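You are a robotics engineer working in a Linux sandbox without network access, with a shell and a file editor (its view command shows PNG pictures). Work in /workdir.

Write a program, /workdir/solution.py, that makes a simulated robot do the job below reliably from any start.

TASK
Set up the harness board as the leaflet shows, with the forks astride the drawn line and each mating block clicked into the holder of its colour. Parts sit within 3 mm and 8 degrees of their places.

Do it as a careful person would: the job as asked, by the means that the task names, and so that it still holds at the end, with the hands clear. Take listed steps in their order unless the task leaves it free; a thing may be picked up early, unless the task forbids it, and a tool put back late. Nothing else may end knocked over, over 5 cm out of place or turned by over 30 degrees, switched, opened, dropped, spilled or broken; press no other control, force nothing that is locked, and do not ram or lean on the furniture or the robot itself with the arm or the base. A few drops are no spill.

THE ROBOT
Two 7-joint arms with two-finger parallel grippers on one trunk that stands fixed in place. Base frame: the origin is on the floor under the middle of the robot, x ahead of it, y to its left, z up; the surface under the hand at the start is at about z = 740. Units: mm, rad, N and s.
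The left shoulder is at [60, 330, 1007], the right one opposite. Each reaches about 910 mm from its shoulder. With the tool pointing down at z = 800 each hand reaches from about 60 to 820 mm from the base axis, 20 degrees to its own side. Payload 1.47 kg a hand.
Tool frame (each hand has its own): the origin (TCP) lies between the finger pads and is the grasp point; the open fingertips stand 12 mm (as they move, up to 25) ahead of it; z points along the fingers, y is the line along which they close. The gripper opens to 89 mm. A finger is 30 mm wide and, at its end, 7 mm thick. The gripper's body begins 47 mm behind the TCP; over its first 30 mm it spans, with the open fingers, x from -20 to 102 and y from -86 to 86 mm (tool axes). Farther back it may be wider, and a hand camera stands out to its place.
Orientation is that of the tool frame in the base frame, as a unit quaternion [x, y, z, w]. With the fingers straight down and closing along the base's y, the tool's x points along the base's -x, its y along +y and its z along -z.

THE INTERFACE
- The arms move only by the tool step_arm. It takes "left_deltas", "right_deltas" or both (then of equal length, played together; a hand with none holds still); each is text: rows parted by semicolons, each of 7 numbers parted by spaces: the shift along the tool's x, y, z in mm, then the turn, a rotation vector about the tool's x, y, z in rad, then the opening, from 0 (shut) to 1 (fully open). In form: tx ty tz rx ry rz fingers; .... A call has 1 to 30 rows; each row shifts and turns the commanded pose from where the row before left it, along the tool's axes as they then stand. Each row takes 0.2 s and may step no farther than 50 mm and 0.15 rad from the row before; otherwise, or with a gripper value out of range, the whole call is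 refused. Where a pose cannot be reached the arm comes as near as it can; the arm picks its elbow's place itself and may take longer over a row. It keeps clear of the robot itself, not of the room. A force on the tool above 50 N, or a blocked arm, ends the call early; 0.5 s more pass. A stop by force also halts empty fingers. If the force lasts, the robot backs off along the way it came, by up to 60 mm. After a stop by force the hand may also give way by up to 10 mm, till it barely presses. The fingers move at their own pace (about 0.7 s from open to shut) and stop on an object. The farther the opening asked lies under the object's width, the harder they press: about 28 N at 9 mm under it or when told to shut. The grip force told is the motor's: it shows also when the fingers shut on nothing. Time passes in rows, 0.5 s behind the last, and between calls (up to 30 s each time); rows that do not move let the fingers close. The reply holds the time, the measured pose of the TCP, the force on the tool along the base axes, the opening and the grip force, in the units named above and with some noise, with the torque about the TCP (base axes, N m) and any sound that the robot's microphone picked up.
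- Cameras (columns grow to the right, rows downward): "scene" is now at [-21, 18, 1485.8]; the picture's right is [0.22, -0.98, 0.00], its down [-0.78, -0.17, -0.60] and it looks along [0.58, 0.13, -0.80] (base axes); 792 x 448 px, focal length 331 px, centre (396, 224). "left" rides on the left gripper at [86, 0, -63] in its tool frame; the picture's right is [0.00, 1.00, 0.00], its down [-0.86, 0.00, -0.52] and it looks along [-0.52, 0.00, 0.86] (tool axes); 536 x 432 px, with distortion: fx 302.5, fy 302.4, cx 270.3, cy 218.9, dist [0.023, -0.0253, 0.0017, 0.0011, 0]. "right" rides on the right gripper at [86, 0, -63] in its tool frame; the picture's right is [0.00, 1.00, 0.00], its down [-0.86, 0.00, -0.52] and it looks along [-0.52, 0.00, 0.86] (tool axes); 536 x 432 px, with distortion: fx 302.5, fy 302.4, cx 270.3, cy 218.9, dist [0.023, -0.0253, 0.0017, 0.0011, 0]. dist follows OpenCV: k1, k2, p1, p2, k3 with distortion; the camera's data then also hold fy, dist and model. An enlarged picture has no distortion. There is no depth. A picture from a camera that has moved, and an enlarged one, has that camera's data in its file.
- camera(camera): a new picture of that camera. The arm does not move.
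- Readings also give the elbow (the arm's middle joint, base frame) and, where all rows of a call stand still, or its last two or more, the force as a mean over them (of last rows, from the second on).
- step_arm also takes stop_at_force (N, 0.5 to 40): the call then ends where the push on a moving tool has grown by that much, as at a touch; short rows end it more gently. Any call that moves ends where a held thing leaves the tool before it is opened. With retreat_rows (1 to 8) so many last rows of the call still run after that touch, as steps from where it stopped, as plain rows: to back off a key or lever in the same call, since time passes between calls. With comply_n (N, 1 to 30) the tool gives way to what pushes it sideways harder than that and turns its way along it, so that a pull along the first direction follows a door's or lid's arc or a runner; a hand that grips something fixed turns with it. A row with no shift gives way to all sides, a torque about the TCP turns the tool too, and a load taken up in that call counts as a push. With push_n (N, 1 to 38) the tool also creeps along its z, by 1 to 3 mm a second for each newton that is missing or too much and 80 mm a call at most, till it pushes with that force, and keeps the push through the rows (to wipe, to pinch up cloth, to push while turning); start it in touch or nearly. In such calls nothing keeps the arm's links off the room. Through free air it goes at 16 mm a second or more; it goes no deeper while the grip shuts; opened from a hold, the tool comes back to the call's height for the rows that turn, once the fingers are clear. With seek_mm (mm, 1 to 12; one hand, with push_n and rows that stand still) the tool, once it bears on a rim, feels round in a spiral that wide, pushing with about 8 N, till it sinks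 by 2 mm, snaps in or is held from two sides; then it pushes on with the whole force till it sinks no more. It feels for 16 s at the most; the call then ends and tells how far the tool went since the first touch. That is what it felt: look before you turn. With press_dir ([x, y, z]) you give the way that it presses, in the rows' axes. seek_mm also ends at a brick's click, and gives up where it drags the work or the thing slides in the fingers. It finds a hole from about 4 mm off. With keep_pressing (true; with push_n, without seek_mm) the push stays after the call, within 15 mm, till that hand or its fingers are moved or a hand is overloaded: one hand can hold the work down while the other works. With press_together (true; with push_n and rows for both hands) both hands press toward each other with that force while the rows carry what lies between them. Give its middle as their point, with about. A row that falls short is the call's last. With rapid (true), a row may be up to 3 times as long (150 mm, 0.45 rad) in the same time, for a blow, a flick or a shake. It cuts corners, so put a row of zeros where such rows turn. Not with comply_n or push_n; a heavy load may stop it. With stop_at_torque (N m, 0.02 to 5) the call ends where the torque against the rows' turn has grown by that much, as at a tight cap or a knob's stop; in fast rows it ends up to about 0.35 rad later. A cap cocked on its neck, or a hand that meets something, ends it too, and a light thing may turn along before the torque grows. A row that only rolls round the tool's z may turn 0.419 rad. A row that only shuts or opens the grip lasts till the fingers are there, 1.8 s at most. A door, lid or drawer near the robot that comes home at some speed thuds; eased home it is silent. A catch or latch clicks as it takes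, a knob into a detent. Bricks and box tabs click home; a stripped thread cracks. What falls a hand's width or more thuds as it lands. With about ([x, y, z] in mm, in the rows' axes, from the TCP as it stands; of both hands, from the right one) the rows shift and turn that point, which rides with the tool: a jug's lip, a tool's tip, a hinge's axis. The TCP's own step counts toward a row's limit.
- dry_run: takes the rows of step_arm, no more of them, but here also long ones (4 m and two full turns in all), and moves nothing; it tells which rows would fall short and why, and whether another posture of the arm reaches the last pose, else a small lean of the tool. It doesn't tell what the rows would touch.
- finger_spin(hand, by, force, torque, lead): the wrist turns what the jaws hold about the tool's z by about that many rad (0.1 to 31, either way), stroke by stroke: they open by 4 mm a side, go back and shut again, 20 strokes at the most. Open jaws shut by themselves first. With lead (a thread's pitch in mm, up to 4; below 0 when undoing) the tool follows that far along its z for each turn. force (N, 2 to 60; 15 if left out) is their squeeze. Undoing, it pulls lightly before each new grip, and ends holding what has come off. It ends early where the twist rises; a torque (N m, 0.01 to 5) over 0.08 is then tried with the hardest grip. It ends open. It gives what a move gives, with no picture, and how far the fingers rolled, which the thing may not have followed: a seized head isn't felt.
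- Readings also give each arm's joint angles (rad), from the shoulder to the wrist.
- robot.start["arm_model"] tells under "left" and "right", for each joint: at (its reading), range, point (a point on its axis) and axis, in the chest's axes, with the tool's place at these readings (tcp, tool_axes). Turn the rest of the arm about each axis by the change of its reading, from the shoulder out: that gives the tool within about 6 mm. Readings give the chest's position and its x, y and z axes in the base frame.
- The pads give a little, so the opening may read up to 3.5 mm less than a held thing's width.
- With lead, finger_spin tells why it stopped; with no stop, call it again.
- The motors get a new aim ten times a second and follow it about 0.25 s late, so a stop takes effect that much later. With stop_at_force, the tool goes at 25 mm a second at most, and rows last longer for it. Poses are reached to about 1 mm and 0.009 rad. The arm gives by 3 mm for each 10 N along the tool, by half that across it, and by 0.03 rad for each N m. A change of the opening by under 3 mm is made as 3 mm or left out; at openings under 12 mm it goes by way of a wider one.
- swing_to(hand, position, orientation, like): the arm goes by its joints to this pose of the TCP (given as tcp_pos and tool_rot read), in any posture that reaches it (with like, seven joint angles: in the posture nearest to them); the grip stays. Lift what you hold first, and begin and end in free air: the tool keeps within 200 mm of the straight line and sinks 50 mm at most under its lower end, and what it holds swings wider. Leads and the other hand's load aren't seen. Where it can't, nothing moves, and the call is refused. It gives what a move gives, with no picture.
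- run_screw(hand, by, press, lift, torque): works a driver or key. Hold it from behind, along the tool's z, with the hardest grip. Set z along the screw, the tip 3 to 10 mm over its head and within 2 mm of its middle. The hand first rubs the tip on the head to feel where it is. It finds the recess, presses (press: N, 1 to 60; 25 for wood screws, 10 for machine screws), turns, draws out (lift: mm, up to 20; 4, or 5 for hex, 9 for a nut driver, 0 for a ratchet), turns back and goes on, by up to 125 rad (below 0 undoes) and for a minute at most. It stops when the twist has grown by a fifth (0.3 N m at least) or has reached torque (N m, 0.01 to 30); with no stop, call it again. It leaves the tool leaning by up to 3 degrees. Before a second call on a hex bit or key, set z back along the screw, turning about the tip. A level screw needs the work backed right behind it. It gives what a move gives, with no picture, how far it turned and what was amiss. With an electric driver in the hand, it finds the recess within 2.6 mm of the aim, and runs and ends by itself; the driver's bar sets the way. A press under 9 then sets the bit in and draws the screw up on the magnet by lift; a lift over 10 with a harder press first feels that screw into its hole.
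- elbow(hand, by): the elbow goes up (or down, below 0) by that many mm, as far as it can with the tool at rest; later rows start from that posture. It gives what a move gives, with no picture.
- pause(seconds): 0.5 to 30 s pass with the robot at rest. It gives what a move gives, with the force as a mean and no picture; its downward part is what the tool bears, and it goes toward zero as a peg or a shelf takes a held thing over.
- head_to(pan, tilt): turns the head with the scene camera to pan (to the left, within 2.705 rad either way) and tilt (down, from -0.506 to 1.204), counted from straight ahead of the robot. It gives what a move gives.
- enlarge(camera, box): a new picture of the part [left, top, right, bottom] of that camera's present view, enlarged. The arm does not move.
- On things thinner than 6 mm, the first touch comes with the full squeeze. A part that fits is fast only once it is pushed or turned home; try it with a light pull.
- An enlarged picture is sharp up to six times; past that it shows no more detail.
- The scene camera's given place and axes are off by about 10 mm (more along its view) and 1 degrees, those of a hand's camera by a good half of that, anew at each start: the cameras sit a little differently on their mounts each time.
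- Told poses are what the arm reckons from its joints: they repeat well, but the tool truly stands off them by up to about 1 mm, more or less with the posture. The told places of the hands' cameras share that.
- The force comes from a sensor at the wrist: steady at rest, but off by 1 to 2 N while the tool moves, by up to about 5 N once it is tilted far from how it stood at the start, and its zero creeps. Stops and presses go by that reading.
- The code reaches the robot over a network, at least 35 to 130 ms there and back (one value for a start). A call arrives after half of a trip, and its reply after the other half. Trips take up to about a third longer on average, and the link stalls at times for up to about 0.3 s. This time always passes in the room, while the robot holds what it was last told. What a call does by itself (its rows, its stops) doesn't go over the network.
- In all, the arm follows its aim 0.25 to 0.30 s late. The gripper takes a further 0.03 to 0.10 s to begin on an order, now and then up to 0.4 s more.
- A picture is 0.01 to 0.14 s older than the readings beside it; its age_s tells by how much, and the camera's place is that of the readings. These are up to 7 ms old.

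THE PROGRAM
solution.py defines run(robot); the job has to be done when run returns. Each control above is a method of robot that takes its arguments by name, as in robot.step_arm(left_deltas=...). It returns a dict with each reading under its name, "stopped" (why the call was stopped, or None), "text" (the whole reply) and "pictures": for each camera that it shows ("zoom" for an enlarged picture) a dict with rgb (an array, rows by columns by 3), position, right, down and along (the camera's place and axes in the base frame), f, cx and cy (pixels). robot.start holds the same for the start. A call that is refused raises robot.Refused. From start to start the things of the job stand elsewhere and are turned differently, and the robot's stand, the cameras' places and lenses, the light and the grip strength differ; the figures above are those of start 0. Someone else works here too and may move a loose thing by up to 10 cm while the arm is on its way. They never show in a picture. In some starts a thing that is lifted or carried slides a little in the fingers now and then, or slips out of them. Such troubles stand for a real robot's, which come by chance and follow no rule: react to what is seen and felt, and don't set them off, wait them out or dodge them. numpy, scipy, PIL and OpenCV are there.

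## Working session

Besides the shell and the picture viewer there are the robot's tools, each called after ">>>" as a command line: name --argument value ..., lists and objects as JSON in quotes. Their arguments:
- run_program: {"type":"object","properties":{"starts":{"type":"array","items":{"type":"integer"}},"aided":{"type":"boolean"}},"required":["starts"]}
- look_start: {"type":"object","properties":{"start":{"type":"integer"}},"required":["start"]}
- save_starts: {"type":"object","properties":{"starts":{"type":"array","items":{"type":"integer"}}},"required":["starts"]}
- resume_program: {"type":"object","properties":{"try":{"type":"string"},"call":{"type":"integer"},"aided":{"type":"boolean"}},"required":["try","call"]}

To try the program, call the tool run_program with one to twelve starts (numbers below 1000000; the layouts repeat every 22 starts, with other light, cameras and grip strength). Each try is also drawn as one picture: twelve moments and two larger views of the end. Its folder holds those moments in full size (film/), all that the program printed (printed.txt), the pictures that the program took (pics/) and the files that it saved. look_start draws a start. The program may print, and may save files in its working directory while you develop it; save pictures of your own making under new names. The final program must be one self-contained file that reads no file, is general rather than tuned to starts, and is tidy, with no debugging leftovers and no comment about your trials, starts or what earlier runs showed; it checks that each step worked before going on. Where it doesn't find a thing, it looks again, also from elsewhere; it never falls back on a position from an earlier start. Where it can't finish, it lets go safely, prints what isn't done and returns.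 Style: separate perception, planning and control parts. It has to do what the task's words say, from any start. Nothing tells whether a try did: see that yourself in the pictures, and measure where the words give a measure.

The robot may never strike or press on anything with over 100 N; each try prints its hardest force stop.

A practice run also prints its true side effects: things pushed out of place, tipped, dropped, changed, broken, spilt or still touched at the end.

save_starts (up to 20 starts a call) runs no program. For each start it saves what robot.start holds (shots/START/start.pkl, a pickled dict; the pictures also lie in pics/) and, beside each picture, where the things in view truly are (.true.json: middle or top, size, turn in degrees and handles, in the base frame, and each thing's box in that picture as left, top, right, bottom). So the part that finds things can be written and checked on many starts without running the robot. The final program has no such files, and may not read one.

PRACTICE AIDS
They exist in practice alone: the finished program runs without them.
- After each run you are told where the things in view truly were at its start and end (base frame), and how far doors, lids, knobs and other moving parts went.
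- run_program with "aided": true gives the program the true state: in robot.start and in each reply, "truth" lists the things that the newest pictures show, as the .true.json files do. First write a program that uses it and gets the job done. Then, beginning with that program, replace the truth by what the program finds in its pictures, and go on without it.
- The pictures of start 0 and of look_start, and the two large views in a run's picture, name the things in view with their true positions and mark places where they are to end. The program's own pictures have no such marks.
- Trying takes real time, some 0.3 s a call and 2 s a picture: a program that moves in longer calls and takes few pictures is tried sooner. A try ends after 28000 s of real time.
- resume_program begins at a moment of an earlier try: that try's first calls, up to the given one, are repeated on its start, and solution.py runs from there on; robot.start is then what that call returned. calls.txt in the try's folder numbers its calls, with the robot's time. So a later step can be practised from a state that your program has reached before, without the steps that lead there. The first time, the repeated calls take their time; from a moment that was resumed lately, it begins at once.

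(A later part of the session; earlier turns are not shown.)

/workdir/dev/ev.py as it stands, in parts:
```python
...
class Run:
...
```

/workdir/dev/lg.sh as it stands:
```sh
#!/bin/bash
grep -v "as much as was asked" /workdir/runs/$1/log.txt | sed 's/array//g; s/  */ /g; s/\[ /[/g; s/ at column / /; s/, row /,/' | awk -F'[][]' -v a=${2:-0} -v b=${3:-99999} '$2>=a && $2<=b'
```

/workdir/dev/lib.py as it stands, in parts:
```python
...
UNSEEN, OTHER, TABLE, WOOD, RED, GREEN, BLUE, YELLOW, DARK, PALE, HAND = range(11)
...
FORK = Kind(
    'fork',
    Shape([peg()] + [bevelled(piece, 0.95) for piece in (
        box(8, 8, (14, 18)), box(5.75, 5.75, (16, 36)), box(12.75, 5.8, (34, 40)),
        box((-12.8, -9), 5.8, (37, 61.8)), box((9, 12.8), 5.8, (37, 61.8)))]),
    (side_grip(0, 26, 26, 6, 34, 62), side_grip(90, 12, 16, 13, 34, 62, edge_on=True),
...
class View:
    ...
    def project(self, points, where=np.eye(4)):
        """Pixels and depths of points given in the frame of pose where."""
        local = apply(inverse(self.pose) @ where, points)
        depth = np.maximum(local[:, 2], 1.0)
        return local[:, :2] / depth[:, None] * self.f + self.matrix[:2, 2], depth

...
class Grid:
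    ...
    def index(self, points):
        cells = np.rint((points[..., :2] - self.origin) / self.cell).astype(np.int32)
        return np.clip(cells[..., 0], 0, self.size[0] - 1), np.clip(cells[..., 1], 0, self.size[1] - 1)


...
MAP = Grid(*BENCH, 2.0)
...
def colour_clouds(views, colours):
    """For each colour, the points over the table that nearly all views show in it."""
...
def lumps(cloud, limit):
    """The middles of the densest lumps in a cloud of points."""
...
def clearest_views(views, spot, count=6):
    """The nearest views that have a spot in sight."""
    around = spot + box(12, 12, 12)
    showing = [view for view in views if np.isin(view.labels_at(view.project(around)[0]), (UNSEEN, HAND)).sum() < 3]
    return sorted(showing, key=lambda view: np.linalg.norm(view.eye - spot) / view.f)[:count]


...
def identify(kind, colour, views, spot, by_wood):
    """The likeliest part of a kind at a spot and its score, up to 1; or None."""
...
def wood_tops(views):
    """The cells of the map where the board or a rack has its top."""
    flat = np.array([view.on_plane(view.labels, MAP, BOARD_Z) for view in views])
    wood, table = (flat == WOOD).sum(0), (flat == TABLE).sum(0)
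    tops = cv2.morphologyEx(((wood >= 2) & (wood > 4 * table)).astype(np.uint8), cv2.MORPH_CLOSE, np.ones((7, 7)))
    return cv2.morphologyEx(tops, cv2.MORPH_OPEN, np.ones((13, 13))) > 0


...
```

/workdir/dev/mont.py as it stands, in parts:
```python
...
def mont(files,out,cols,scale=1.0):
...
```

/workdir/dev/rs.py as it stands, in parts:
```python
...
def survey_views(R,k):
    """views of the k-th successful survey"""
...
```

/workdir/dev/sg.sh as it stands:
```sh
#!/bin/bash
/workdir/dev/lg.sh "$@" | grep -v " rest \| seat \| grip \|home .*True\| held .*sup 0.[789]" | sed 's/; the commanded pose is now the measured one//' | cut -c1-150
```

```bash
cd /workdir; dev/sg.sh 034_start212 | grep -v "held\|SPOIL\|feel\|PUSH" | head -50; cat dev/src/24_parts.py
```

```text
[64] SURVEY [583. 44. 760. -0. -0. -90.6] 15 parts, 15 loose
[64] PLAN post [533.2 387.2 770.7] post 2,0 left w 20 tilt -0>-0 final cost 1.4
[86] PLAN post [422.4 130.2 770.7] post 0,0 left w 20 tilt -0>0 final cost 1.5
[107] PLAN post [362.8 126.3 770.8] post 4,2 right w 20 tilt -0>-0 final cost 1.3
[138] PLAN post [401.7 283.4 770.7] post 2,2 left w 20 tilt -0>-0 final cost 1.6
[169] PLAN fork [417.9 40.4 770.9] fork 5,1 right w 26 tilt -0>0 final cost 0.8
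[200] PLAN fork [673.5 372.6 770.9] fork 2,1 left w 26 tilt -0>-0 final cost 0.9
[231] PLAN fork [364.8 209.7 770.9] fork 3,2 right w 26 tilt -0>-0 final cost 0.9
[249] SETBACK the right arm was stopped on its way
[314] SURVEY [583. 43.9 760. -0. -0. -90.6] 14 parts, 8 loose
[314] PLAN fork [757. 335.7 770.9] fork 3,2 left w 26 tilt 0>0 final cost 1.3
[337] PLAN fork [718.1 131.2 770.9] fork 4,3 left w 26 tilt 0>0 final cost 1.5
[365] PLAN none
[365] SETBACK no fork can be taken
[429] SURVEY [583. 43.9 760. -0. -0. -90.6] 14 parts, 6 loose
[429] PLAN none
[429] SETBACK no fork can be taken
[488] SURVEY [583.1 43.8 760. -0. -0. -90.5] 14 parts, 6 loose
[488] PLAN none
[488] SETBACK no fork can be taken
[548] SURVEY [583.1 43.9 760. -0. -0. -90.5] 14 parts, 6 loose
[548] PLAN none
[548] PLAN holder [410.7 -170.3 754.9] blue holder 6,0.5 right w 56 tilt 0>0 final cost 1.0
[576] PLAN holder [473.5 -334.6 754.9] green holder 4.5,4 right w 56 tilt -0>0 final cost 1.1
[605] PLAN holder [408.5 -54.9 755. ] red holder 0,2.5 left w 26 tilt 0>0 final cost 0.6
[649] PLAN block [672.9 -292.5 748.9] blue block 6,0.5 right w 28 tilt 64>-26 final cost 6.4
[663] SETBACK the right hand was stopped as it rose
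[727] SURVEY [583.1 43.8 760. -0. -0. -90.6] 14 parts, 3 loose
[727] PLAN none
[727] PLAN block [645.1 -298.6 748.9] blue block 6,0.5 right w 28 tilt 51>-39 [285. 90. 740.] cost 6.1
[748] PLAN block [285. 90. 755.] blue block 6,0.5 right w 28 tilt -0>-0 final cost 0.9
[770] PLAN block [476.2 -273.5 748.9] green block 4.5,4 right w 28 tilt 64>-26 final cost 4.3
[800] PLAN block [568.2 -306.3 748.9] red block 0,2.5 right w 28 tilt 51>-39 [375. -240. 740.] cost 5.6
[821] PLAN block [375. -240. 755.] red block 0,2.5 left w 18 tilt -0>-0 final cost 0.5


# ======================================================================
# Perception: the parts
# ======================================================================

@dataclass(eq=False)
class Part:
    kind: Kind
    colour: int
    pose: np.ndarray
    seat: Seat = None   # where it is home, once it is

    @property
    def middle(self):
        return apply(self.pose, self.kind.shape.middle[None])[0]

    @property
    def corners(self):
        return apply(self.pose, self.kind.shape.corners)

    def hides(self, eye, points):
        """Whether the part stands between an eye and one of the points."""
        local = apply(inverse(self.pose), np.vstack([eye, points]))
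        return bool((np.abs(self.kind.shape.first_hit(local[0], local[1:]) - 0.5) < 0.5).any())

    def holds(self, points, margin):
        """Which of the points lie in the box around the part."""
        local, corners = apply(inverse(self.pose), points), self.kind.shape.corners
        return ((local > corners.min(0) - margin) & (local < corners.max(0) + margin)).all(1)


def table_top(views):
    """The cells of the map that lie on the table."""
    green = np.any([view.on_plane(view.labels, MAP, TABLE_Z) == TABLE for view in views], axis=0)
    _, regions, stats, _ = cv2.connectedComponentsWithStats(cv2.erode(green.astype(np.uint8), np.ones((15, 15))))
    wide = (regions > 0) & (stats[:, cv2.CC_STAT_AREA] > 1000)[regions]
    outline = fill_hulls(MAP.size, [np.argwhere(wide)[:, ::-1]] if wide.any() else [])
    return cv2.dilate(outline, np.ones((11, 11))) > 0


def colour_clouds(views, colours):
    """For each colour, the points over the table that nearly all views show in it."""
    clouds, on_table = {colour: [] for colour in colours}, table_top(views)
    for z in np.arange(TABLE_Z + 4, BOARD_Z + 62, 6):
        flat = np.array([view.on_plane(view.labels, MAP, z) for view in views])
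        against = ((flat == TABLE) | (flat == WOOD) | (flat == PALE)).sum(0, dtype=np.uint8)
        for colour in colours:
            hits = (flat == colour).sum(0, dtype=np.uint8)
            places = MAP.place(*np.nonzero((hits >= 2) & (hits > 2 * against) & on_table))
            clouds[colour].append(np.c_[places, np.full(len(places), z)])
    return {colour: np.vstack(cloud) for colour, cloud in clouds.items()}


def lumps(cloud, limit):
    """The middles of the densest lumps in a cloud of points."""
    for _ in range(limit):
        counts = np.zeros(MAP.size, np.float32)
        np.add.at(counts, MAP.index(cloud), 1)
        density = cv2.GaussianBlur(counts, (0, 0), 3)
        peak = np.unravel_index(density.argmax(), MAP.size)
        if density[peak] < 0.25:
            return
        regions = cv2.connectedComponents((density > 0.25 * density[peak]).astype(np.uint8))[1]
        distance = np.linalg.norm(cloud[:, :2] - MAP.place(*peak), axis=1)
        lump = (regions[MAP.index(cloud)] == regions[peak]) & (distance < 36)
        yield cloud[lump].mean(0)
        cloud = cloud[~lump & (distance > 16)]


def clearest_views(views, spot, count=6):
    """The nearest views that have a spot in sight."""
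    around = spot + box(12, 12, 12)
    showing = [view for view in views if np.isin(view.labels_at(view.project(around)[0]), (UNSEEN, HAND)).sum() < 3]
    return sorted(showing, key=lambda view: np.linalg.norm(view.eye - spot) / view.f)[:count]


def slide_silhouettes(shape, colour, views, poses, spot, cell=1.5, reach=10):
    """Slide each pose, by up to reach cells, to where its silhouettes cover most of the colour.

    Returns the poses and their gains: the mean area of the colour less that of the background.
    """
    half = 37
    window = Grid(spot[:2] - half * cell, spot[:2] + (half + 0.5) * cell, cell)
    margin = Grid(window.origin - reach * cell, spot[:2] + (half + reach + 0.5) * cell, cell)
    pieces = [apply(poses, piece) for piece in shape.pieces]
    spectrum = 0
    for view in views:
        eye = view.eye
        shadows = [window.pixels(eye + (p - eye) * (spot[2] - eye[2]) / (p[..., 2:] - eye[2])) for p in pieces]
        masks = np.array([fill_hulls(window.size, each) for each in zip(*shadows)], np.float32)
        seen = view.on_plane(view.evidence(colour), margin, spot[2]) * unit(eye - spot)[2]
        spectrum = spectrum + fft.rfft2(seen) * fft.rfft2(masks, margin.size).conj()
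    gains = fft.irfft2(spectrum, margin.size)[:, :2 * reach + 1, :2 * reach + 1].reshape(len(poses), -1)
    slid = poses.copy()
    slid[:, :2, 3] += (np.c_[np.divmod(gains.argmax(1), 2 * reach + 1)] - reach) * cell
    return slid, gains.max(1) * cell ** 2 / len(views)


def resting_poses(kind, spot, by_wood):
    """The ways a part can rest with its middle near a spot: on the table, or also on or against wood."""
    ways = [(rest, TABLE_Z) for rest in kind.rests]
    if by_wood:
        ways += [(rest, BOARD_Z) for rest in kind.rests] + [(UPRIGHT, BOARD_Z - kind.depth)]
        ways += [(turn('x', tilt), TABLE_Z) for tilt in (30, 65, 115)]
    poses = []
    for rest, floor in ways:
        turns = 360 if abs(rest[2, 2]) < 0.99 else 1 if kind.round else 180
        poses += [resting(kind, rest, yaw, *spot[:2], floor) for yaw in range(0, turns, 15)]
    poses = np.array(poses)
    above = spot[2] - apply(poses, kind.shape.middle[None])[:, 0, 2]
    return poses[(above > -16) & (above < 28)]


def cover(part, view):
    """Evidence for a part inside its silhouette and around it, and the area of a pixel in mm."""
    scale = view.f / np.linalg.norm(view.eye - part.middle)
    pixels = [view.project(piece, part.pose)[0] for piece in part.kind.shape.pieces]
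    limits = view.labels.shape[::-1]
    left, top = np.clip(np.vstack(pixels).min(0) - 7 * scale, 0, limits).astype(int)
    right, bottom = np.clip(np.vstack(pixels).max(0) + 7 * scale, 0, limits).astype(int)
    weights = view.evidence(part.colour, np.s_[top:bottom, left:right])
    if not weights.size:
        return np.zeros(0), np.zeros(0), 0.0
    inside = fill_hulls(weights.shape, [piece - (left, top) for piece in pixels])
    distance = cv2.distanceTransform(1 - inside, cv2.DIST_L2, 3) / scale
    core = cv2.erode(inside, np.ones((3, 3))) > 0
    return weights[core], weights[(distance > 2) & (distance < 6)], scale ** -2


def likeness(part, views):
    """How well a part's silhouettes match its colour, up to 1: filled with it, not ringed by it."""
    inside, around, areas = zip(*(cover(part, view) for view in views))
    filled = np.dot(areas, [w.sum() for w in inside])
    whole = np.dot(areas, [0.4 * len(w) + 0.6 * np.abs(w).sum() for w in inside])
    spilled = np.dot(areas, [(w == 1).sum() for w in around])
    return filled / max(whole, 1e-6) - 1.5 * spilled / max(np.dot(areas, [len(w) for w in around]), 1e-6)


def detail(part, views):
    """The share of a part's edges, inner ones included, that the views bear out."""
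    return fit_shape(part.kind.shape, None, views, part.pose, (0.4,) * 6, reach=1, noise=0.4).support


def distinct(poses, gains, count):
    """The best few poses that aren't just neighbours of each other."""
    chosen = []
    for index in np.argsort(-gains):
        if len(chosen) == count or gains[index] < 0.85 * gains.max():
            break
        if all(poses[index][:3, 2] @ other[:3, 2] < 0.85 or abs(poses[index][2, 3] - other[2, 3]) > 4
               for other in chosen):
            chosen.append(poses[index])
    return chosen


def identify(kind, colour, views, spot, by_wood):
    """The likeliest part of a kind at a spot and its score, up to 1; or None."""
    poses = resting_poses(kind, spot, by_wood)
    if not len(poses):
        return None
    poses, gains = slide_silhouettes(kind.shape, colour, views, poses, spot)
    starts = distinct(poses, gains, 3) if gains.max() > 60 else []
    if all(likeness(Part(kind, colour, start), views) < 0.3 for start in starts):
        return None
    doubts = [(4, 4, 0.1, 0.1, 0.1, 10)] + [(4, 4, 5, 10, 10, 10)] * by_wood
    scored = []
    for start in starts:
        for freedom, doubt in enumerate(doubts):
            fit = fit_shape(kind.shape, colour, views, start, doubt, reach=4, noise=0.4)
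            part, start = Part(kind, colour, fit.pose), fit.pose
            scored.append(((likeness(part, views) + fit.support + detail(part, views)) / 3 - 0.03 * freedom, part))
    score, part = max(scored, key=lambda entry: entry[0])
    return (score, part) if score > (0.61 if colour == DARK else 0.5) else None


def wood_tops(views):
    """The cells of the map where the board or a rack has its top."""
    flat = np.array([view.on_plane(view.labels, MAP, BOARD_Z) for view in views])
    wood, table = (flat == WOOD).sum(0), (flat == TABLE).sum(0)
    tops = cv2.morphologyEx(((wood >= 2) & (wood > 4 * table)).astype(np.uint8), cv2.MORPH_CLOSE, np.ones((7, 7)))
    return cv2.morphologyEx(tops, cv2.MORPH_OPEN, np.ones((13, 13))) > 0


def find_parts(views, board, wanted, known=()):
    """Find the wanted parts, a list of (kind, colour), besides those that are known."""
    by_wood = cv2.dilate(wood_tops(views).astype(np.uint8), np.ones((25, 25))) > 0
    candidates = []
    for colour, cloud in colour_clouds(views, {colour for _, colour in wanted}).items():
        keep = (np.abs(apply(inverse(board), cloud)[:, :2]) > np.add(BOARD_HALF, 3)).any(1)
        keep |= cloud[:, 2] > BOARD_Z + 3
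        for part in known:
            keep &= ~part.holds(cloud, 5)
        for spot in lumps(cloud[keep], 40):
            clearest = clearest_views(views, spot)
            candidates += [identify(kind, colour, clearest, spot, bool(by_wood[MAP.index(spot)]))
                           for kind in KINDS if (kind, colour) in wanted and len(clearest) >= 2]
    parts, left = [], list(wanted)
    for _, part in sorted(filter(None, candidates), key=lambda entry: -entry[0]):
        twin = any(other.colour == part.colour and other.holds(part.middle[None], 2)[0] for other in [*parts, *known])
        if not twin and (part.kind, part.colour) in left:
            left.remove((part.kind, part.colour))
            parts.append(part)
    return parts
```

```bash
cd /workdir && cat dev/src/20_vision.py; ls dev/*.py; cat dev/ev.py
```

```text
# ======================================================================
# Perception: pictures, colour classes and model fitting
# ======================================================================

@dataclass(eq=False)
class Camera:
    """One camera: its mount on the tool, that mount's error and the table's colour in it."""
    name: str
    mount: np.ndarray = None
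    correction: np.ndarray = field(default_factory=lambda: np.eye(4))
    table_colour: np.ndarray = None


def commonest_green(log_colours):
    """The most frequent greenish colour, which is that of the table."""
    tints = log_colours[:, ::2] - log_colours[:, 1:2]
    greenish = (tints.mean(1) < -0.1) & (log_colours[:, 1] > 4)
    counts, reds, blues = np.histogram2d(*tints[greenish].T, bins=50, range=[(-1.2, 0.3)] * 2)
    red, blue = np.unravel_index(cv2.blur(counts, (3, 3)).argmax(), counts.shape)
    alike = greenish & (np.abs(tints - (reds[red], blues[blue])) < 0.08).all(1)
    return np.median(log_colours[alike], axis=0)


class View:
    """One picture, free of distortion, with its pixels sorted into colour classes."""

    def __init__(self, camera, picture, tool=None, width=None, load=()):
        self.camera, self.tool, self.width, self.load = camera, tool, width, load
        f, cx, cy = picture['f'], picture['cx'], picture['cy']
        self.f = f
        self.matrix = np.array([[f, 0, cx - 0.5], [0, f, cy - 0.5], [0, 0, 1]])
        axes = np.array([picture['right'], picture['down'], picture['along']]).T
        self.told = pose(Rotation.from_matrix(axes).as_matrix(), picture['position'])
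        if tool is not None:
            if camera.mount is None:
                camera.mount = inverse(tool) @ self.told
            self.told = tool @ camera.mount
        rgb = np.ascontiguousarray(picture['rgb'])
        seen = np.full(rgb.shape[:2], 255, np.uint8)
        if 'dist' in picture:
            rgb, seen = (cv2.undistort(image, self.matrix, np.array(picture['dist'], float))
                         for image in (rgb, seen))
        self.image = cv2.GaussianBlur(rgb.astype(np.float32), (0, 0), 0.8)
        self.classes = np.where(seen == 255, self._classify(), np.uint8(UNSEEN))
        self.labels = self.classes
        self.mark_fingers()

    @property
    def pose(self):
        return self.told @ self.camera.correction

    @property
    def eye(self):
        return self.pose[:3, 3]

    def _classify(self):
        log = np.log(self.image + 4)
        if self.camera.table_colour is None:
            self.camera.table_colour = commonest_green(log.reshape(-1, 3))
        log = log - self.camera.table_colour
        red, blue = log[..., 0] - log[..., 1], log[..., 2] - log[..., 1]
        table_tint = (red > -0.28) & (red < 0.09) & (np.abs(blue) < 0.16)
        wood_tint = (red > 0.27) & (red < 0.85) & (blue < 0.02) & (blue > -0.62)
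        ground = np.r_[log[..., 1][table_tint], log[..., 1][wood_tint] - 0.1, 0]
        light = self.light = log[..., 1] - np.clip(np.percentile(ground, 65), -0.5, 0.5)
        classes = [
            (RED, (red > 0.85) & (blue > -0.4 * red + 0.1)),
            (GREEN, (red < -0.28) & (blue < 0.05) | (red < -0.15) & (blue < -0.08)),
            (BLUE, (blue > 0.45) & (red < 0.1)),
            (YELLOW, (blue < -0.62) & (red > 0.1) & (red < 0.6) & (light > -1.4)),
            (DARK, (light < -1.0) & (red < 0.5)),
            (TABLE, table_tint),
            (DARK, (light < -0.55) & (red < 0.45) & (blue > -0.08)),
            (WOOD, (red > 0.27) & (blue < 0.02)),
            (PALE, light > -0.1)]
        return np.select([mask for _, mask in classes], [label for label, _ in classes], OTHER).astype(np.uint8)

    def mark_fingers(self):
        """Label the pixels of the hand's own fingers and of its load."""
        if self.tool is None:
            return
        fingers = self.silhouette(finger_pieces(self.width), self.tool, 1.2)
        coloured = (self.classes >= RED) & (self.classes <= YELLOW)
        hand = (fingers & ~coloured) | self.silhouette(self.load, self.tool, 2.5)
        self.labels = np.where(hand, np.uint8(HAND), self.classes)

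    def evidence(self, colour, window=np.s_[:]):
        """For each pixel, how much it speaks for (up to 1) or against a thing of this colour."""
        weights = np.zeros(HAND + 1, np.float32)
        weights[[TABLE, WOOD, PALE, colour]] = -1, -0.7, -0.7, 1
        labels = self.labels[window]
        if colour != DARK:
            return weights[labels]
        blurred = np.clip((-0.42 - self.light[window]) / 0.25, -1, 0.6).astype(np.float32)
        return np.where(labels == TABLE, blurred, weights[labels])

    def project(self, points, where=np.eye(4)):
        """Pixels and depths of points given in the frame of pose where."""
        local = apply(inverse(self.pose) @ where, points)
        depth = np.maximum(local[:, 2], 1.0)
        return local[:, :2] / depth[:, None] * self.f + self.matrix[:2, 2], depth

    def contains(self, pixels, margin=0):
        height, width = self.labels.shape
        return ((pixels >= margin) & (pixels <= (width - 1 - margin, height - 1 - margin))).all(-1)

    def labels_at(self, pixels):
        inside = self.contains(pixels)
        column, row = np.moveaxis(np.rint(pixels * inside[..., None]).astype(int), -1, 0)
        return np.where(inside, self.labels[row, column], UNSEEN)

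    def silhouette(self, pieces, where, margin=0.0):
        pieces = [piece + margin * np.sign(piece - piece.mean(0)) for piece in pieces]
        return fill_hulls(self.labels.shape, [self.project(piece, where)[0] for piece in pieces]) > 0

    def on_plane(self, image, grid, z):
        """An image of this view laid onto a level plane, as the cells of a grid."""
        plane = np.array([[0, grid.cell, grid.origin[0]], [grid.cell, 0, grid.origin[1]],
                          [0, 0, z], [0, 0, 1]])
        homography = self.matrix @ (inverse(self.pose) @ plane)[:3]
        blend = cv2.INTER_NEAREST if image.dtype == np.uint8 else cv2.INTER_LINEAR
        flat = cv2.warpPerspective(image, homography, grid.size[::-1],
                                   flags=blend | cv2.WARP_INVERSE_MAP)
        rows, columns = np.ogrid[:grid.size[0], :grid.size[1]]
        flat[homography[2, 0] * columns + homography[2, 1] * rows + homography[2, 2] <= 0] = 0
        return flat


class Grid:
    """Square cells over a level area; rows run along x and columns along y."""

    def __init__(self, low, high, cell):
        self.origin, self.cell = np.array(low, float), cell
        self.size = tuple(int(n) + 1 for n in (np.array(high) - low) / cell)

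    def pixels(self, points):
        return (points[..., :2] - self.origin)[..., ::-1] / self.cell

    def place(self, row, column):
        return self.origin + self.cell * np.stack([row, column], -1)

    def index(self, points):
        cells = np.rint((points[..., :2] - self.origin) / self.cell).astype(np.int32)
        return np.clip(cells[..., 0], 0, self.size[0] - 1), np.clip(cells[..., 1], 0, self.size[1] - 1)


def fill_hulls(size, point_sets):
    mask = np.zeros(size, np.uint8)
    for pixels in point_sets:
        corners = np.rint(np.clip(pixels, -4000, 4000) * 16).astype(np.int32)
        cv2.fillConvexPoly(mask, cv2.convexHull(corners), 1, shift=4)
    return mask


@dataclass
class Edges:
    """Model edge points and where a view shows them, measured across each edge."""
    view: View
    points: np.ndarray
    normals: np.ndarray
    found: np.ndarray       # pixel position along the normal
    scale: np.ndarray       # pixels per mm
    lengths: np.ndarray
    outline: np.ndarray     # which of them lie against the background
    expected: float         # length of outline that the view should show

    def misses(self, where):
        """How far, in mm, the shown edges lie from the model's at this pose."""
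        pixels, _ = self.view.project(self.points, where)
        return (self.found - (pixels * self.normals).sum(1)) / self.scale

    def near(self, where, limit):
        good = np.abs(self.misses(where)) < limit
        return Edges(self.view, self.points[good], self.normals[good], self.found[good],
                     self.scale[good], self.lengths[good], self.outline[good], self.expected)


def visible_edges(shape, view, where, blind=None):
    """Which edge points of a shape a view should show, their pixels, normals and pixels per mm.

    Also tells which of them lie against the background.
    """
    eye = apply(inverse(where), view.eye[None])[0]
    sight = eye - shape.points
    front_a, front_b = (shape.face_a * sight).sum(1) > 0, (shape.face_b * sight).sum(1) > 0
    chosen = (front_a != front_b) | (front_a & front_b & (shape.sharp | shape.rim))
    pixels, depth = view.project(shape.points, where)
    chosen &= view.contains(pixels, 3) & (np.abs((shape.tangents * unit(sight)).sum(1)) < 0.97)
    if shape is BOARD:
        chosen &= shape.rim
    index = np.flatnonzero(chosen)
    points, sight = shape.points[index], sight[index]
    across = unit(np.cross(shape.tangents[index], sight))
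    across *= np.sign((across * shape.outward[index]).sum(1, keepdims=True))
    hit = shape.first_hit(eye, points + 0.3 * across)
    keep = (hit > 1 - 1.0 / depth[index]) | shape.rim[index]
    if blind is not None:
        column, row = np.rint(pixels[index]).astype(int).T
        keep &= ~blind[row, column]
    keep &= view.labels_at(pixels[index]) != UNSEEN
    index, points, across = index[keep], points[keep], across[keep]
    pixels = pixels[index]
    tangents = unit(view.project(points + 0.1 * shape.tangents[index], where)[0] - pixels)
    normals = np.c_[-tangents[:, 1], tangents[:, 0]]
    outside = view.project(points + 0.1 * across, where)[0] - pixels
    normals *= np.sign((normals * outside).sum(1, keepdims=True))
    return index, pixels, normals, view.f / depth[index], np.isinf(hit[keep]) & ~shape.rim[index]


def find_edges(shape, colour, view, where, reach, blind=None):
    """Search the picture for the visible edges of a shape, up to reach mm to either side.

    With a colour, the outline of that colour counts; without one, any edge does.
    """
    visible = visible_edges(shape, view, where, blind)
    index, pixels, normals, scale, outline = (each[view.labels_at(visible[1]) != HAND] for each in visible)
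    rim, lengths = shape.rim[index], shape.lengths[index]
    offsets, good = strongest_steps(view, colour, pixels, normals, np.maximum(reach * scale, 2.5), outline, rim)
    counted = rim if shape is BOARD else outline | (colour is None)
    return Edges(view, shape.points[index][good], normals[good], ((pixels * normals).sum(1) + offsets)[good],
                 scale[good], lengths[good], counted[good], lengths[counted].sum())


# For each colour, the mix of log red, green and blue that sets it off from its surroundings.
TRAITS = {RED: (1, -1, 0), GREEN: (-0.8, 1, -0.2), BLUE: (-0.5, -0.5, 1), YELLOW: (0.3, 0.7, -1),
          DARK: (-0.3, -0.4, -0.3), WOOD: (1, -1, 0)}


def strongest_steps(view, colour, pixels, normals, reach, outline, rim):
    """Offset of the likeliest step in the picture along each normal, and whether there is one."""
    if not len(pixels):
        return np.zeros(0), np.zeros(0, bool)
    half = 12
    step = reach / half
    offsets = np.arange(-half - 1, half + 2) * step[:, None]
    line = pixels[:, None] + offsets[..., None] * normals[:, None]
    gap = np.maximum(step, 1.0)[:, None, None] * normals[:, None]
    inner, outer = (cv2.remap(view.image, spot.astype(np.float32), None, cv2.INTER_LINEAR,
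                              borderMode=cv2.BORDER_REPLICATE) for spot in (line - gap, line + gap))
    change = np.linalg.norm(outer - inner, axis=2)
    contrast = change / (np.linalg.norm(outer + inner, axis=2) / 2 + 25)
    if colour is None:
        plausible = 1 / (contrast + 0.2)
    else:
        margin = (np.maximum(step, 1.0) + 1.5)[:, None, None] * normals[:, None]
        within, beyond = view.labels_at(line - margin), view.labels_at(line + margin)
        fading = np.log((inner + 4) / (outer + 4)) @ TRAITS[colour] > 0.1
        starts, goes_on = within == colour, beyond == colour
        on_outline = np.select([starts & ~goes_on, fading, starts & (colour != DARK)], [1, 0.4, 0.25], 0)
        plausible = np.select([rim[:, None], outline[:, None]],
                              [goes_on & (outer.sum(2) > inner.sum(2)), on_outline * (beyond != UNSEEN)],
                              starts & goes_on)
    peak = (change[:, 1:-1] >= change[:, :-2]) & (change[:, 1:-1] >= change[:, 2:])
    score = (contrast * plausible)[:, 1:-1] * peak
    score *= (contrast[:, 1:-1] > 0.06) * np.exp(-0.7 * np.linspace(-1, 1, 2 * half + 1) ** 2)
    rows, best = np.arange(len(pixels)), score.argmax(1) + 1
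    before, top, after = (change[rows, best + k] for k in (-1, 0, 1))
    fine = 0.5 * (before - after) / np.minimum(before - 2 * top + after, -1e-6)
    return offsets[rows, best] + np.clip(fine, -0.5, 0.5) * step, score.max(1) > 0


@dataclass
class Fit:
    pose: np.ndarray
    support: float      # share of the expected outline that the pictures bear out
    seen: float         # length of that outline
    edges: list

    def closeness(self, tolerance):
        """Like support, but with edges counting the less the farther off they lie."""
        borne = sum(e.lengths @ (e.outline * np.exp(-0.5 * (e.misses(self.pose) / tolerance) ** 2)) for e in self.edges)
        return borne / max(self.seen, 1e-6)


def fit_shape(shape, colour, views, start, doubt, frame=None, reach=3.0, noise=0.15, blind=None):
    """Move a shape until its edges lie on those in the views.

    Doubt holds the standard deviations of the start, as three shifts and three
    turns in the given frame (by default level, at the shape's middle).
    """
    if frame is None:
        frame = shift(*apply(start, shape.middle[None])[0])
    doubt = np.array(doubt, float)
    into, local = frame, inverse(frame) @ start
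    motion = np.zeros(6)
    final = max(0.6, 2.5 * noise)
    for span in np.r_[np.geomspace(max(reach, final), final, 5), final]:
        where = into @ twist(motion) @ local
        edges = [find_edges(shape, colour, view, where, span, blind) for view in views]
        sigma = np.concatenate([np.hypot(noise, 0.4 / e.scale) for e in edges])
        weight = np.concatenate([e.lengths * np.where(e.outline, 1, 0.4) for e in edges]) / 5 / sigma ** 2
        misses = stacked_misses(edges, where)
        slopes = np.array([(misses - stacked_misses(edges, into @ twist(motion + d) @ local)) / 0.01
                           for d in 0.01 * np.eye(6)]).T
        step = np.zeros(6)
        for tolerance in (1.0, 0.5, 0.3, 0.2):
            left = (misses - slopes @ step) / np.maximum(span * tolerance, sigma)
            weighted = slopes.T * (weight / (1 + left ** 2) ** 2)
            step = np.linalg.solve(weighted @ slopes + np.diag(doubt ** -2),
                                   weighted @ misses - motion / doubt ** 2)
        motion += step
    where = into @ twist(motion) @ local
    borne = sum(e.lengths[e.outline & (np.abs(e.misses(where)) < np.maximum(final, 1.5 / e.scale))].sum()
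                for e in edges)
    seen = sum(e.expected for e in edges)
    return Fit(where, borne / max(seen, 1e-6), seen, edges)


def stacked_misses(edges, where):
    return np.concatenate([e.misses(where) for e in edges])
dev/base.py
dev/cal1.py
dev/dbg.py
dev/e1.py
dev/e2.py
dev/e3.py
dev/e4.py
dev/e5.py
dev/e6.py
dev/ed.py
dev/ev.py
dev/final_v1.py
dev/ik0.py
dev/kin0.py
dev/l2.py
dev/lib.py
dev/lm.py
dev/m.py
dev/m_drag.py
dev/mont.py
dev/old_e6_solution.py
dev/probe.py
dev/ps.py
dev/rec.py
dev/rect.py
dev/rs.py
dev/s0.py
dev/seek.py
dev/stress.py
dev/sv.py
dev/t.py
dev/t1.py
dev/t10.py
dev/t11.py
dev/t12.py
dev/t13.py
dev/t14.py
dev/t15.py
dev/t16.py
dev/t17.py
dev/t18.py
dev/t19.py
dev/t2.py
dev/t20.py
dev/t21.py
dev/t22.py
dev/t23.py
dev/t24.py
dev/t25.py
dev/t26.py
dev/t27.py
dev/t28.py
dev/t29.py
dev/t3.py
dev/t30.py
dev/t31.py
dev/t32.py
dev/t33.py
dev/t34.py
dev/t35.py
dev/t36.py
dev/t37.py
dev/t38.py
dev/t39.py
dev/t4.py
dev/t40.py
dev/t41.py
dev/t42.py
dev/t43.py
dev/t44.py
dev/t45.py
dev/t5.py
dev/t6.py
dev/t7.py
dev/t8.py
dev/t9.py
dev/tr.py
from dbg import *
class Run:
    def __init__(s,d):
        if not d.startswith('/'): d='/workdir/runs/'+d
        s.L=pickle.load(open(d+'/rec.pkl','rb'));s.E=pickle.load(open(d+'/ev.pkl','rb'))
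    def pic(s,i):
        p=dict(list(s.L[i][2]['pictures'].values())[0]);p['rgb']=cv2.imdecode(np.frombuffer(p['rgb'],np.uint8),1);return p
    def view(s,vw,load=()):
        i,name,mount,cor,tc,tool,width=vw
        return View(Camera(name,mount,cor,tc),s.pic(i),tool,width,load)
    def events(s,tag): return [e for e in s.E if e[0]==tag]
    def at(s,i,tag=None): return [e for e in s.E if e[0]!='bench' and e[1][0]==i and tag in(None,e[0])]
    def truth(s,i): return s.L[i][2].get('truth',[])
    def readings(s,i):
        while not isinstance(s.L[i][2],dict) or 'left_tool_rot' not in s.L[i][2]: i-=1
        return s.L[i][2]
    def wide(s,i):
        name=s.L[i][1]['camera'];vw=[e[1] for e in s.E if e[0]!='bench' and e[1][1]==name]
        r=s.readings(i);v=min(vw,key=lambda v:abs(v[0]-i))
        return s.view((i,*v[1:5],pose(Rotation.from_quat(r[f'{name}_tool_rot']).as_matrix(),r[f'{name}_tcp_pos']),r[f'{name}_width']))
def mk(pp): return Part(KINDS[pp[0]],pp[1],pp[2])
def seatof(name): return [s for st in leaflet_steps() for s in st if s.name==name][0]
def show(R,i,plain=False):
    ev=R.at(i)
    if not ev: im=bgr(R.wide(i))
    else:
        v=R.view(ev[0][1]);im=bgr(v)
        for e in [] if plain else ev:
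            if e[0] in('rest','held','home'):
                p=mk(e[2]);draw(v,p.kind.shape,p.pose if e[3] is None else e[3],im=im,col=(0,0,255) if e[3] is None else (255,255,255))
            elif e[0]=='seat' and e[5] is not None:
                s=seatof(e[2])
                if s.kind is BLOCK: draw(v,HOLDER.shape,e[5]@shift(z=-19),im=im,col=(255,0,255))
                else: draw(v,BOARD,e[5]@inverse(s.pose),im=im,col=(255,0,255))
    cv2.putText(im,str(i),(4,20),0,0.7,(0,255,255),2);return im
if __name__=='__main__':
    ims=[]
    for a in sys.argv[3:]:
        if '_' in a: R=Run(a)
        else: ims.append(show(R,int(a.rstrip('p')),a.endswith('p')))
    mont(ims,'/workdir/dev/a.png',int(sys.argv[1]),float(sys.argv[2]))
```

```bash
cd /workdir/dev && cat sv.py; echo ------; ls -t t*.py | head -8; for f in $(grep -l "find_parts" t*.py | tail -4); do echo "--- $f"; cat $f; done
```

```text
from dbg import *
def truth(n):
    th=json.load(open(f'/workdir/shots/{n%22}/pics/000_scene.true.json'))['things']
    out=[]
    for t in th:
        nm=t['name']
        if 'board' in nm or 'rack' in nm: continue
        kind=POST if 'post' in nm else FORK if 'fork' in nm else HOLDER if 'holder' in nm else BLOCK
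        col=YELLOW if kind is POST else DARK if kind is FORK else COLOURS[nm.split()[0]]
        out.append((kind,col,np.array(t['centre']),t['yaw'],t['tilt']))
    return out,th[0]
def toolof(r,s): return pose(Rotation.from_quat(r[f'{s}_tool_rot']).as_matrix(),r[f'{s}_tcp_pos'])
def survey(n):
    L=load_rec(sorted(glob.glob(f'/workdir/runs/01[345]_start{n}'))[-1])
    cams={s:Camera(s) for s in ('scene','left','right')}; last=L[0][2]
    for s in SIDES: View(cams[s],last['pictures'][s],toolof(last,s),last[f'{s}_width'])
    views={s:[] for s in cams}
    for name,kw,r in L[1:]:
        if isinstance(r,str): continue
        if 'left_tool_rot' in r: last=r
        if name in('camera','enlarge'):
            s=kw['camera'];p=list(r['pictures'].values())[0]
            views[s].append(View(cams[s],p) if s=='scene' else View(cams[s],p,toolof(last,s),last[f'{s}_width']))
    return cams,views
def calibrated(n,verbose=False):
    import os
    cams,views=survey(n)
    fn=f'/workdir/dev/cal/{n}.pkl'
    V=views['left']+views['right']
    if os.path.exists(fn) and not verbose:
        cor,board=pickle.load(open(fn,'rb'))
        for s in SIDES: cams[s].correction=cor[s]
        for v in V: v.mark_fingers()
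    else:
        rough,_=match_board(views['scene'][0]);t=time.time()
        board=locate_board(V,rough,[cams[s] for s in SIDES]);t=time.time()-t
        pickle.dump(({s:cams[s].correction for s in SIDES},board),open(fn,'wb'))
        if verbose:
            S=[sight_rims(v,board,3) for v in V];tb=truth(n)[1]
            print(n,round(t,1),np.r_[board[:2,3]-tb['centre'][:2],(yaw_of(board)-tb['yaw']+180)%360-180],*[vec(cams[s].correction).round(1) for s in SIDES],' '.join('-' if x is None else '%.0f'%(10*x[0].misses(board).std()) for x in S))
    return cams,views,board
if __name__=='__main__':
    for n in range(22,44):
        c,v,b=calibrated(n,True)
------
t45.py
t44.py
t43.py
t42.py
t40.py
t41.py
t39.py
t31.py
--- t29.py
from rs import *
import sv
def compare(T,P,skip=()):
    out=[]
    for (kind,col,c),(yaw,tilt) in T.items():
        if c[2]>815 or any(s.kind is kind and np.linalg.norm(s.middle-c)<5 for s in skip): continue
        m=min([p for p in P if p.kind is kind and p.colour==col],key=lambda p:np.linalg.norm(p.middle-c),default=None)
        d=99 if m is None else np.linalg.norm(m.middle-c);t=None if m is None else np.degrees(np.arccos(np.clip(m.pose[2,2],-1,1)))
        if d>3.5 or abs(t-tilt)>12: out.append(f'{kind.name} {col} {c} tilt {tilt} <- '+('none' if d>40 else f'{d:.0f}mm {t:.0f}'))
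    return out
def job(a):
    t=time.time()
    if isinstance(a,int):
        cams,views,board=sv.calibrated(a);V=views['left']+views['right'];T={(k,c,tuple(p)):(y,ti) for k,c,p,y,ti in sv.truth(a)[0]};seated=[]
    else:
        R=Run(a[0]);e,V=survey_views(R,a[1]);board=e[2];T=true_parts(R,e[1])
        P=[Part(KINDS[k],c,W,s) for k,c,W,s in e[3]];blocks=[p.colour for p in P if p.kind is BLOCK and p.seat]
        seated=[p for p in P if p.seat and (p.kind is not HOLDER or p.colour in blocks)]
    found=find_parts(V,board,parts_besides(seated),seated)
    return a,len(found)+len(seated),round(time.time()-t),compare(T,found,seated)
if __name__=='__main__':
    from multiprocessing import Pool
    jobs=[]
    for a in sys.argv[1:]:
        if a=='all': jobs+=list(range(22,44))
        else:
            for d in sorted(glob.glob(f'/workdir/runs/{a}*')): jobs+=[(d.split('/')[-1],k) for k in range(min(4,open(d+'/log.txt').read().count('SURVEY')))]
    with Pool(2) as P:
        n=0
        for r in P.imap(job,jobs):
            n+=1
            if r[3] or r[1]!=15: print(*r,flush=True)
        print(n,'surveys')
--- t9.py
from sv import *
wanted=[(s.kind,s.colour) for st in leaflet_steps() for s in st]
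def report(n):
    cams,views,board=calibrated(n);V=views['left']+views['right']
    t=time.time();parts=find_parts(V,board,wanted);t=time.time()-t
    T,_=truth(n);sc={id(p):s for s,p in find_parts.candidates};out=[];good=[];errs=[]
    for kind,col,c,yaw,tilt in T:
        m=[p for p in parts if p.kind is kind and p.colour==col and np.linalg.norm(p.middle-c)<15]
        if not m: out.append(f'MISS {kind.name} {c}');continue
        p=m[0];good.append(p);e=np.linalg.norm(p.middle-c);tl=np.degrees(np.arccos(np.clip(p.pose[2,2],-1,1)))
        dy=(yaw_of(p.pose)-yaw+90)%180-90 if kind is not POST and abs(p.pose[2,0])<0.5 else 0
        errs.append(e)
        if e>2.5 or abs(tl-tilt)>4 or abs(dy)>6 or sc[id(p)]<0.6: out.append(f'{kind.name}{col} {c} e{e:.1f} tilt {tl:.0f}/{tilt} dy {dy:.0f} s{sc[id(p)]:.2f}')
    false=[(s,p) for s,p in find_parts.candidates if all(np.linalg.norm(p.middle-g.middle)>18 for g in good)]
    f=max(false,key=lambda e:e[0]) if false else None
    pickle.dump([(KINDS.index(p.kind),p.colour,p.pose) for p in parts],open(f'/workdir/dev/cal/p{n}.pkl','wb'))
    return f"{n} {t:.0f}s n{len(find_parts.candidates)} min{min(sc[id(p)] for p in good):.2f} e{np.mean(errs):.1f} false "+(f'{f[0]:.2f} {f[1].kind.name} {f[1].middle.round()}' if f else '-')+' | '+'; '.join(out)
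if __name__=='__main__':
    from multiprocessing import Pool
    ns=[int(a) for a in sys.argv[1:]] or range(22,44)
    with Pool(2) as P:
        for r in P.imap(report,ns): print(r,flush=True)
```

```bash
cd /workdir/dev && cat rs.py; export OMP_NUM_THREADS=1 OPENBLAS_NUM_THREADS=1; cat > t46.py <<'E'
from rs import *
R=Run('034_start212'); spot0=np.array([388,96,747.])
ims=[]
for k in (1,2):
    e,V=survey_views(R,k)
    cloud=colour_clouds(V,{DARK})[DARK]
    near=cloud[np.linalg.norm(cloud[:,:2]-spot0[:2],axis=1)<45]
    print(k,len(V),'cloud',len(near),near.mean(0) if len(near) else None)
    bw=cv2.dilate(wood_tops(V).astype(np.uint8), np.ones((25, 25))) > 0
    for sp in lumps(near,3):
        cv=clearest_views(V,sp); print('  lump',sp,bw[MAP.index(sp)],identify(FORK,DARK,cv,sp,bool(bw[MAP.index(sp)])))
    for v in clearest_views(V,spot0):
        c=v.project(spot0[None])[0][0]; im=bgr(v); h=50
        im=cv2.getRectSubPix(im,(2*h,2*h),tuple(map(float,c))); ims.append(cv2.resize(im,(300,300),interpolation=cv2.INTER_CUBIC))
mont(ims,'/workdir/dev/a.png',6,1)
E
python t46.py
```

```text
from ev import *
import lib
def survey_views(R,k):
    """views of the k-th successful survey"""
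    e=R.events('bench')[k];end=e[1];i=end-1
    while R.L[i][0]!='head_to': i-=1
    cams={}
    for s in SIDES:
        r=R.L[0][2];c=Camera(s);p=dict(r['pictures'][s]);p['rgb']=cv2.imdecode(np.frombuffer(p['rgb'],np.uint8),1)
        View(c,p,pose(Rotation.from_quat(r[f'{s}_tool_rot']).as_matrix(),r[f'{s}_tcp_pos']),88.7);c.correction=e[6][s];cams[s]=c
    V=[]
    for j in range(i,end):
        if R.L[j][0]=='camera' and R.L[j][1]['camera']!='scene':
            s=R.L[j][1]['camera'];r=R.readings(j)
            V.append(View(cams[s],R.pic(j),pose(Rotation.from_quat(r[f'{s}_tool_rot']).as_matrix(),r[f'{s}_tcp_pos']),r[f'{s}_width']))
    return e,V
def true_parts(R,end):
    out={}
    for j in range(end-1,-1,-1):
        if R.L[j][0]=='head_to' : break
        for t in R.L[j][2].get('truth',[]) if isinstance(R.L[j][2],dict) else []:
            nm=t['name']
            if 'board' in nm or 'rack' in nm: continue
            kind=POST if 'post' in nm else FORK if 'fork' in nm else HOLDER if 'holder' in nm else BLOCK if 'block' in nm else None
            if kind is None: continue
            col=YELLOW if kind is POST else DARK if kind is FORK else COLOURS[nm.split()[0]]
            if not any(k[0] is kind and k[1]==col and np.linalg.norm(np.array(k[2])-t['centre'])<8 for k in out): out[kind,col,tuple(t['centre'])]=(t['yaw'],t['tilt'])
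    return out
def explain(kind,colour,views,spot,by_wood=True):
    views=clearest_views(views,spot)
    poses=resting_poses(kind,spot,by_wood);poses,gains=slide_silhouettes(kind.shape,colour,views,poses,spot)
    for start in distinct(poses,gains,3):
        g=gains[np.abs(poses-start).sum((1,2)).argmin()]
        for doubt in [(4,4,.1,.1,.1,10)]+[(4,4,5,10,10,10)]*by_wood:
            fit=fit_shape(kind.shape,colour,views,start,doubt,reach=4,noise=0.4);p=Part(kind,colour,fit.pose);start=fit.pose
            f2=fit_shape(kind.shape,None,views,start,(.3,.3,.3,.5,.5,.5),reach=1,noise=0.4)
            print('gain %.0f'%g,p.middle,p.pose[:3,2],'like %.2f sup %.2f all-edge %.2f'%(likeness(p,views),fit.support,f2.support))
if __name__=='__main__':
    R=Run(sys.argv[1]);k=int(sys.argv[2]);e,V=survey_views(R,k)
    if len(sys.argv)>3:
        kind=[k for k in KINDS if k.name==sys.argv[3]][0];col={**COLOURS,'dark':DARK,'yellow':YELLOW}[sys.argv[4]];at=np.array([float(x) for x in sys.argv[5].split(',')])
        cloud=colour_clouds(V,{col})[col];spot=min(lumps(cloud,40),key=lambda s:np.linalg.norm(s[:2]-at));print(spot)
        explain(kind,col,V,spot)
    else:
        T=true_parts(R,e[1]);P=[Part(KINDS[k],c,W,s) for k,c,W,s in e[3]]
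        for (kind,col,c),(yaw,tilt) in T.items():
            m=min([p for p in P if p.kind is kind and p.colour==col],key=lambda p:np.linalg.norm(p.middle-c),default=None)
            d=99 if m is None else np.linalg.norm(m.middle-c);t=None if m is None else np.degrees(np.arccos(np.clip(m.pose[2,2],-1,1)))
            if d>3.5 or abs(t-tilt)>12: print(kind.name,col,c,yaw,tilt,'<-',m and m.middle,t)
1 22 cloud 921 [395.11  98.67 753.07]
  lump [395.4   98.79 753.2 ] False None
2 22 cloud 797 [393.19  98.98 750.91]
  lump [393.44  99.32 751.02] False None
  lump [373.62  74.   747.75] False None
```

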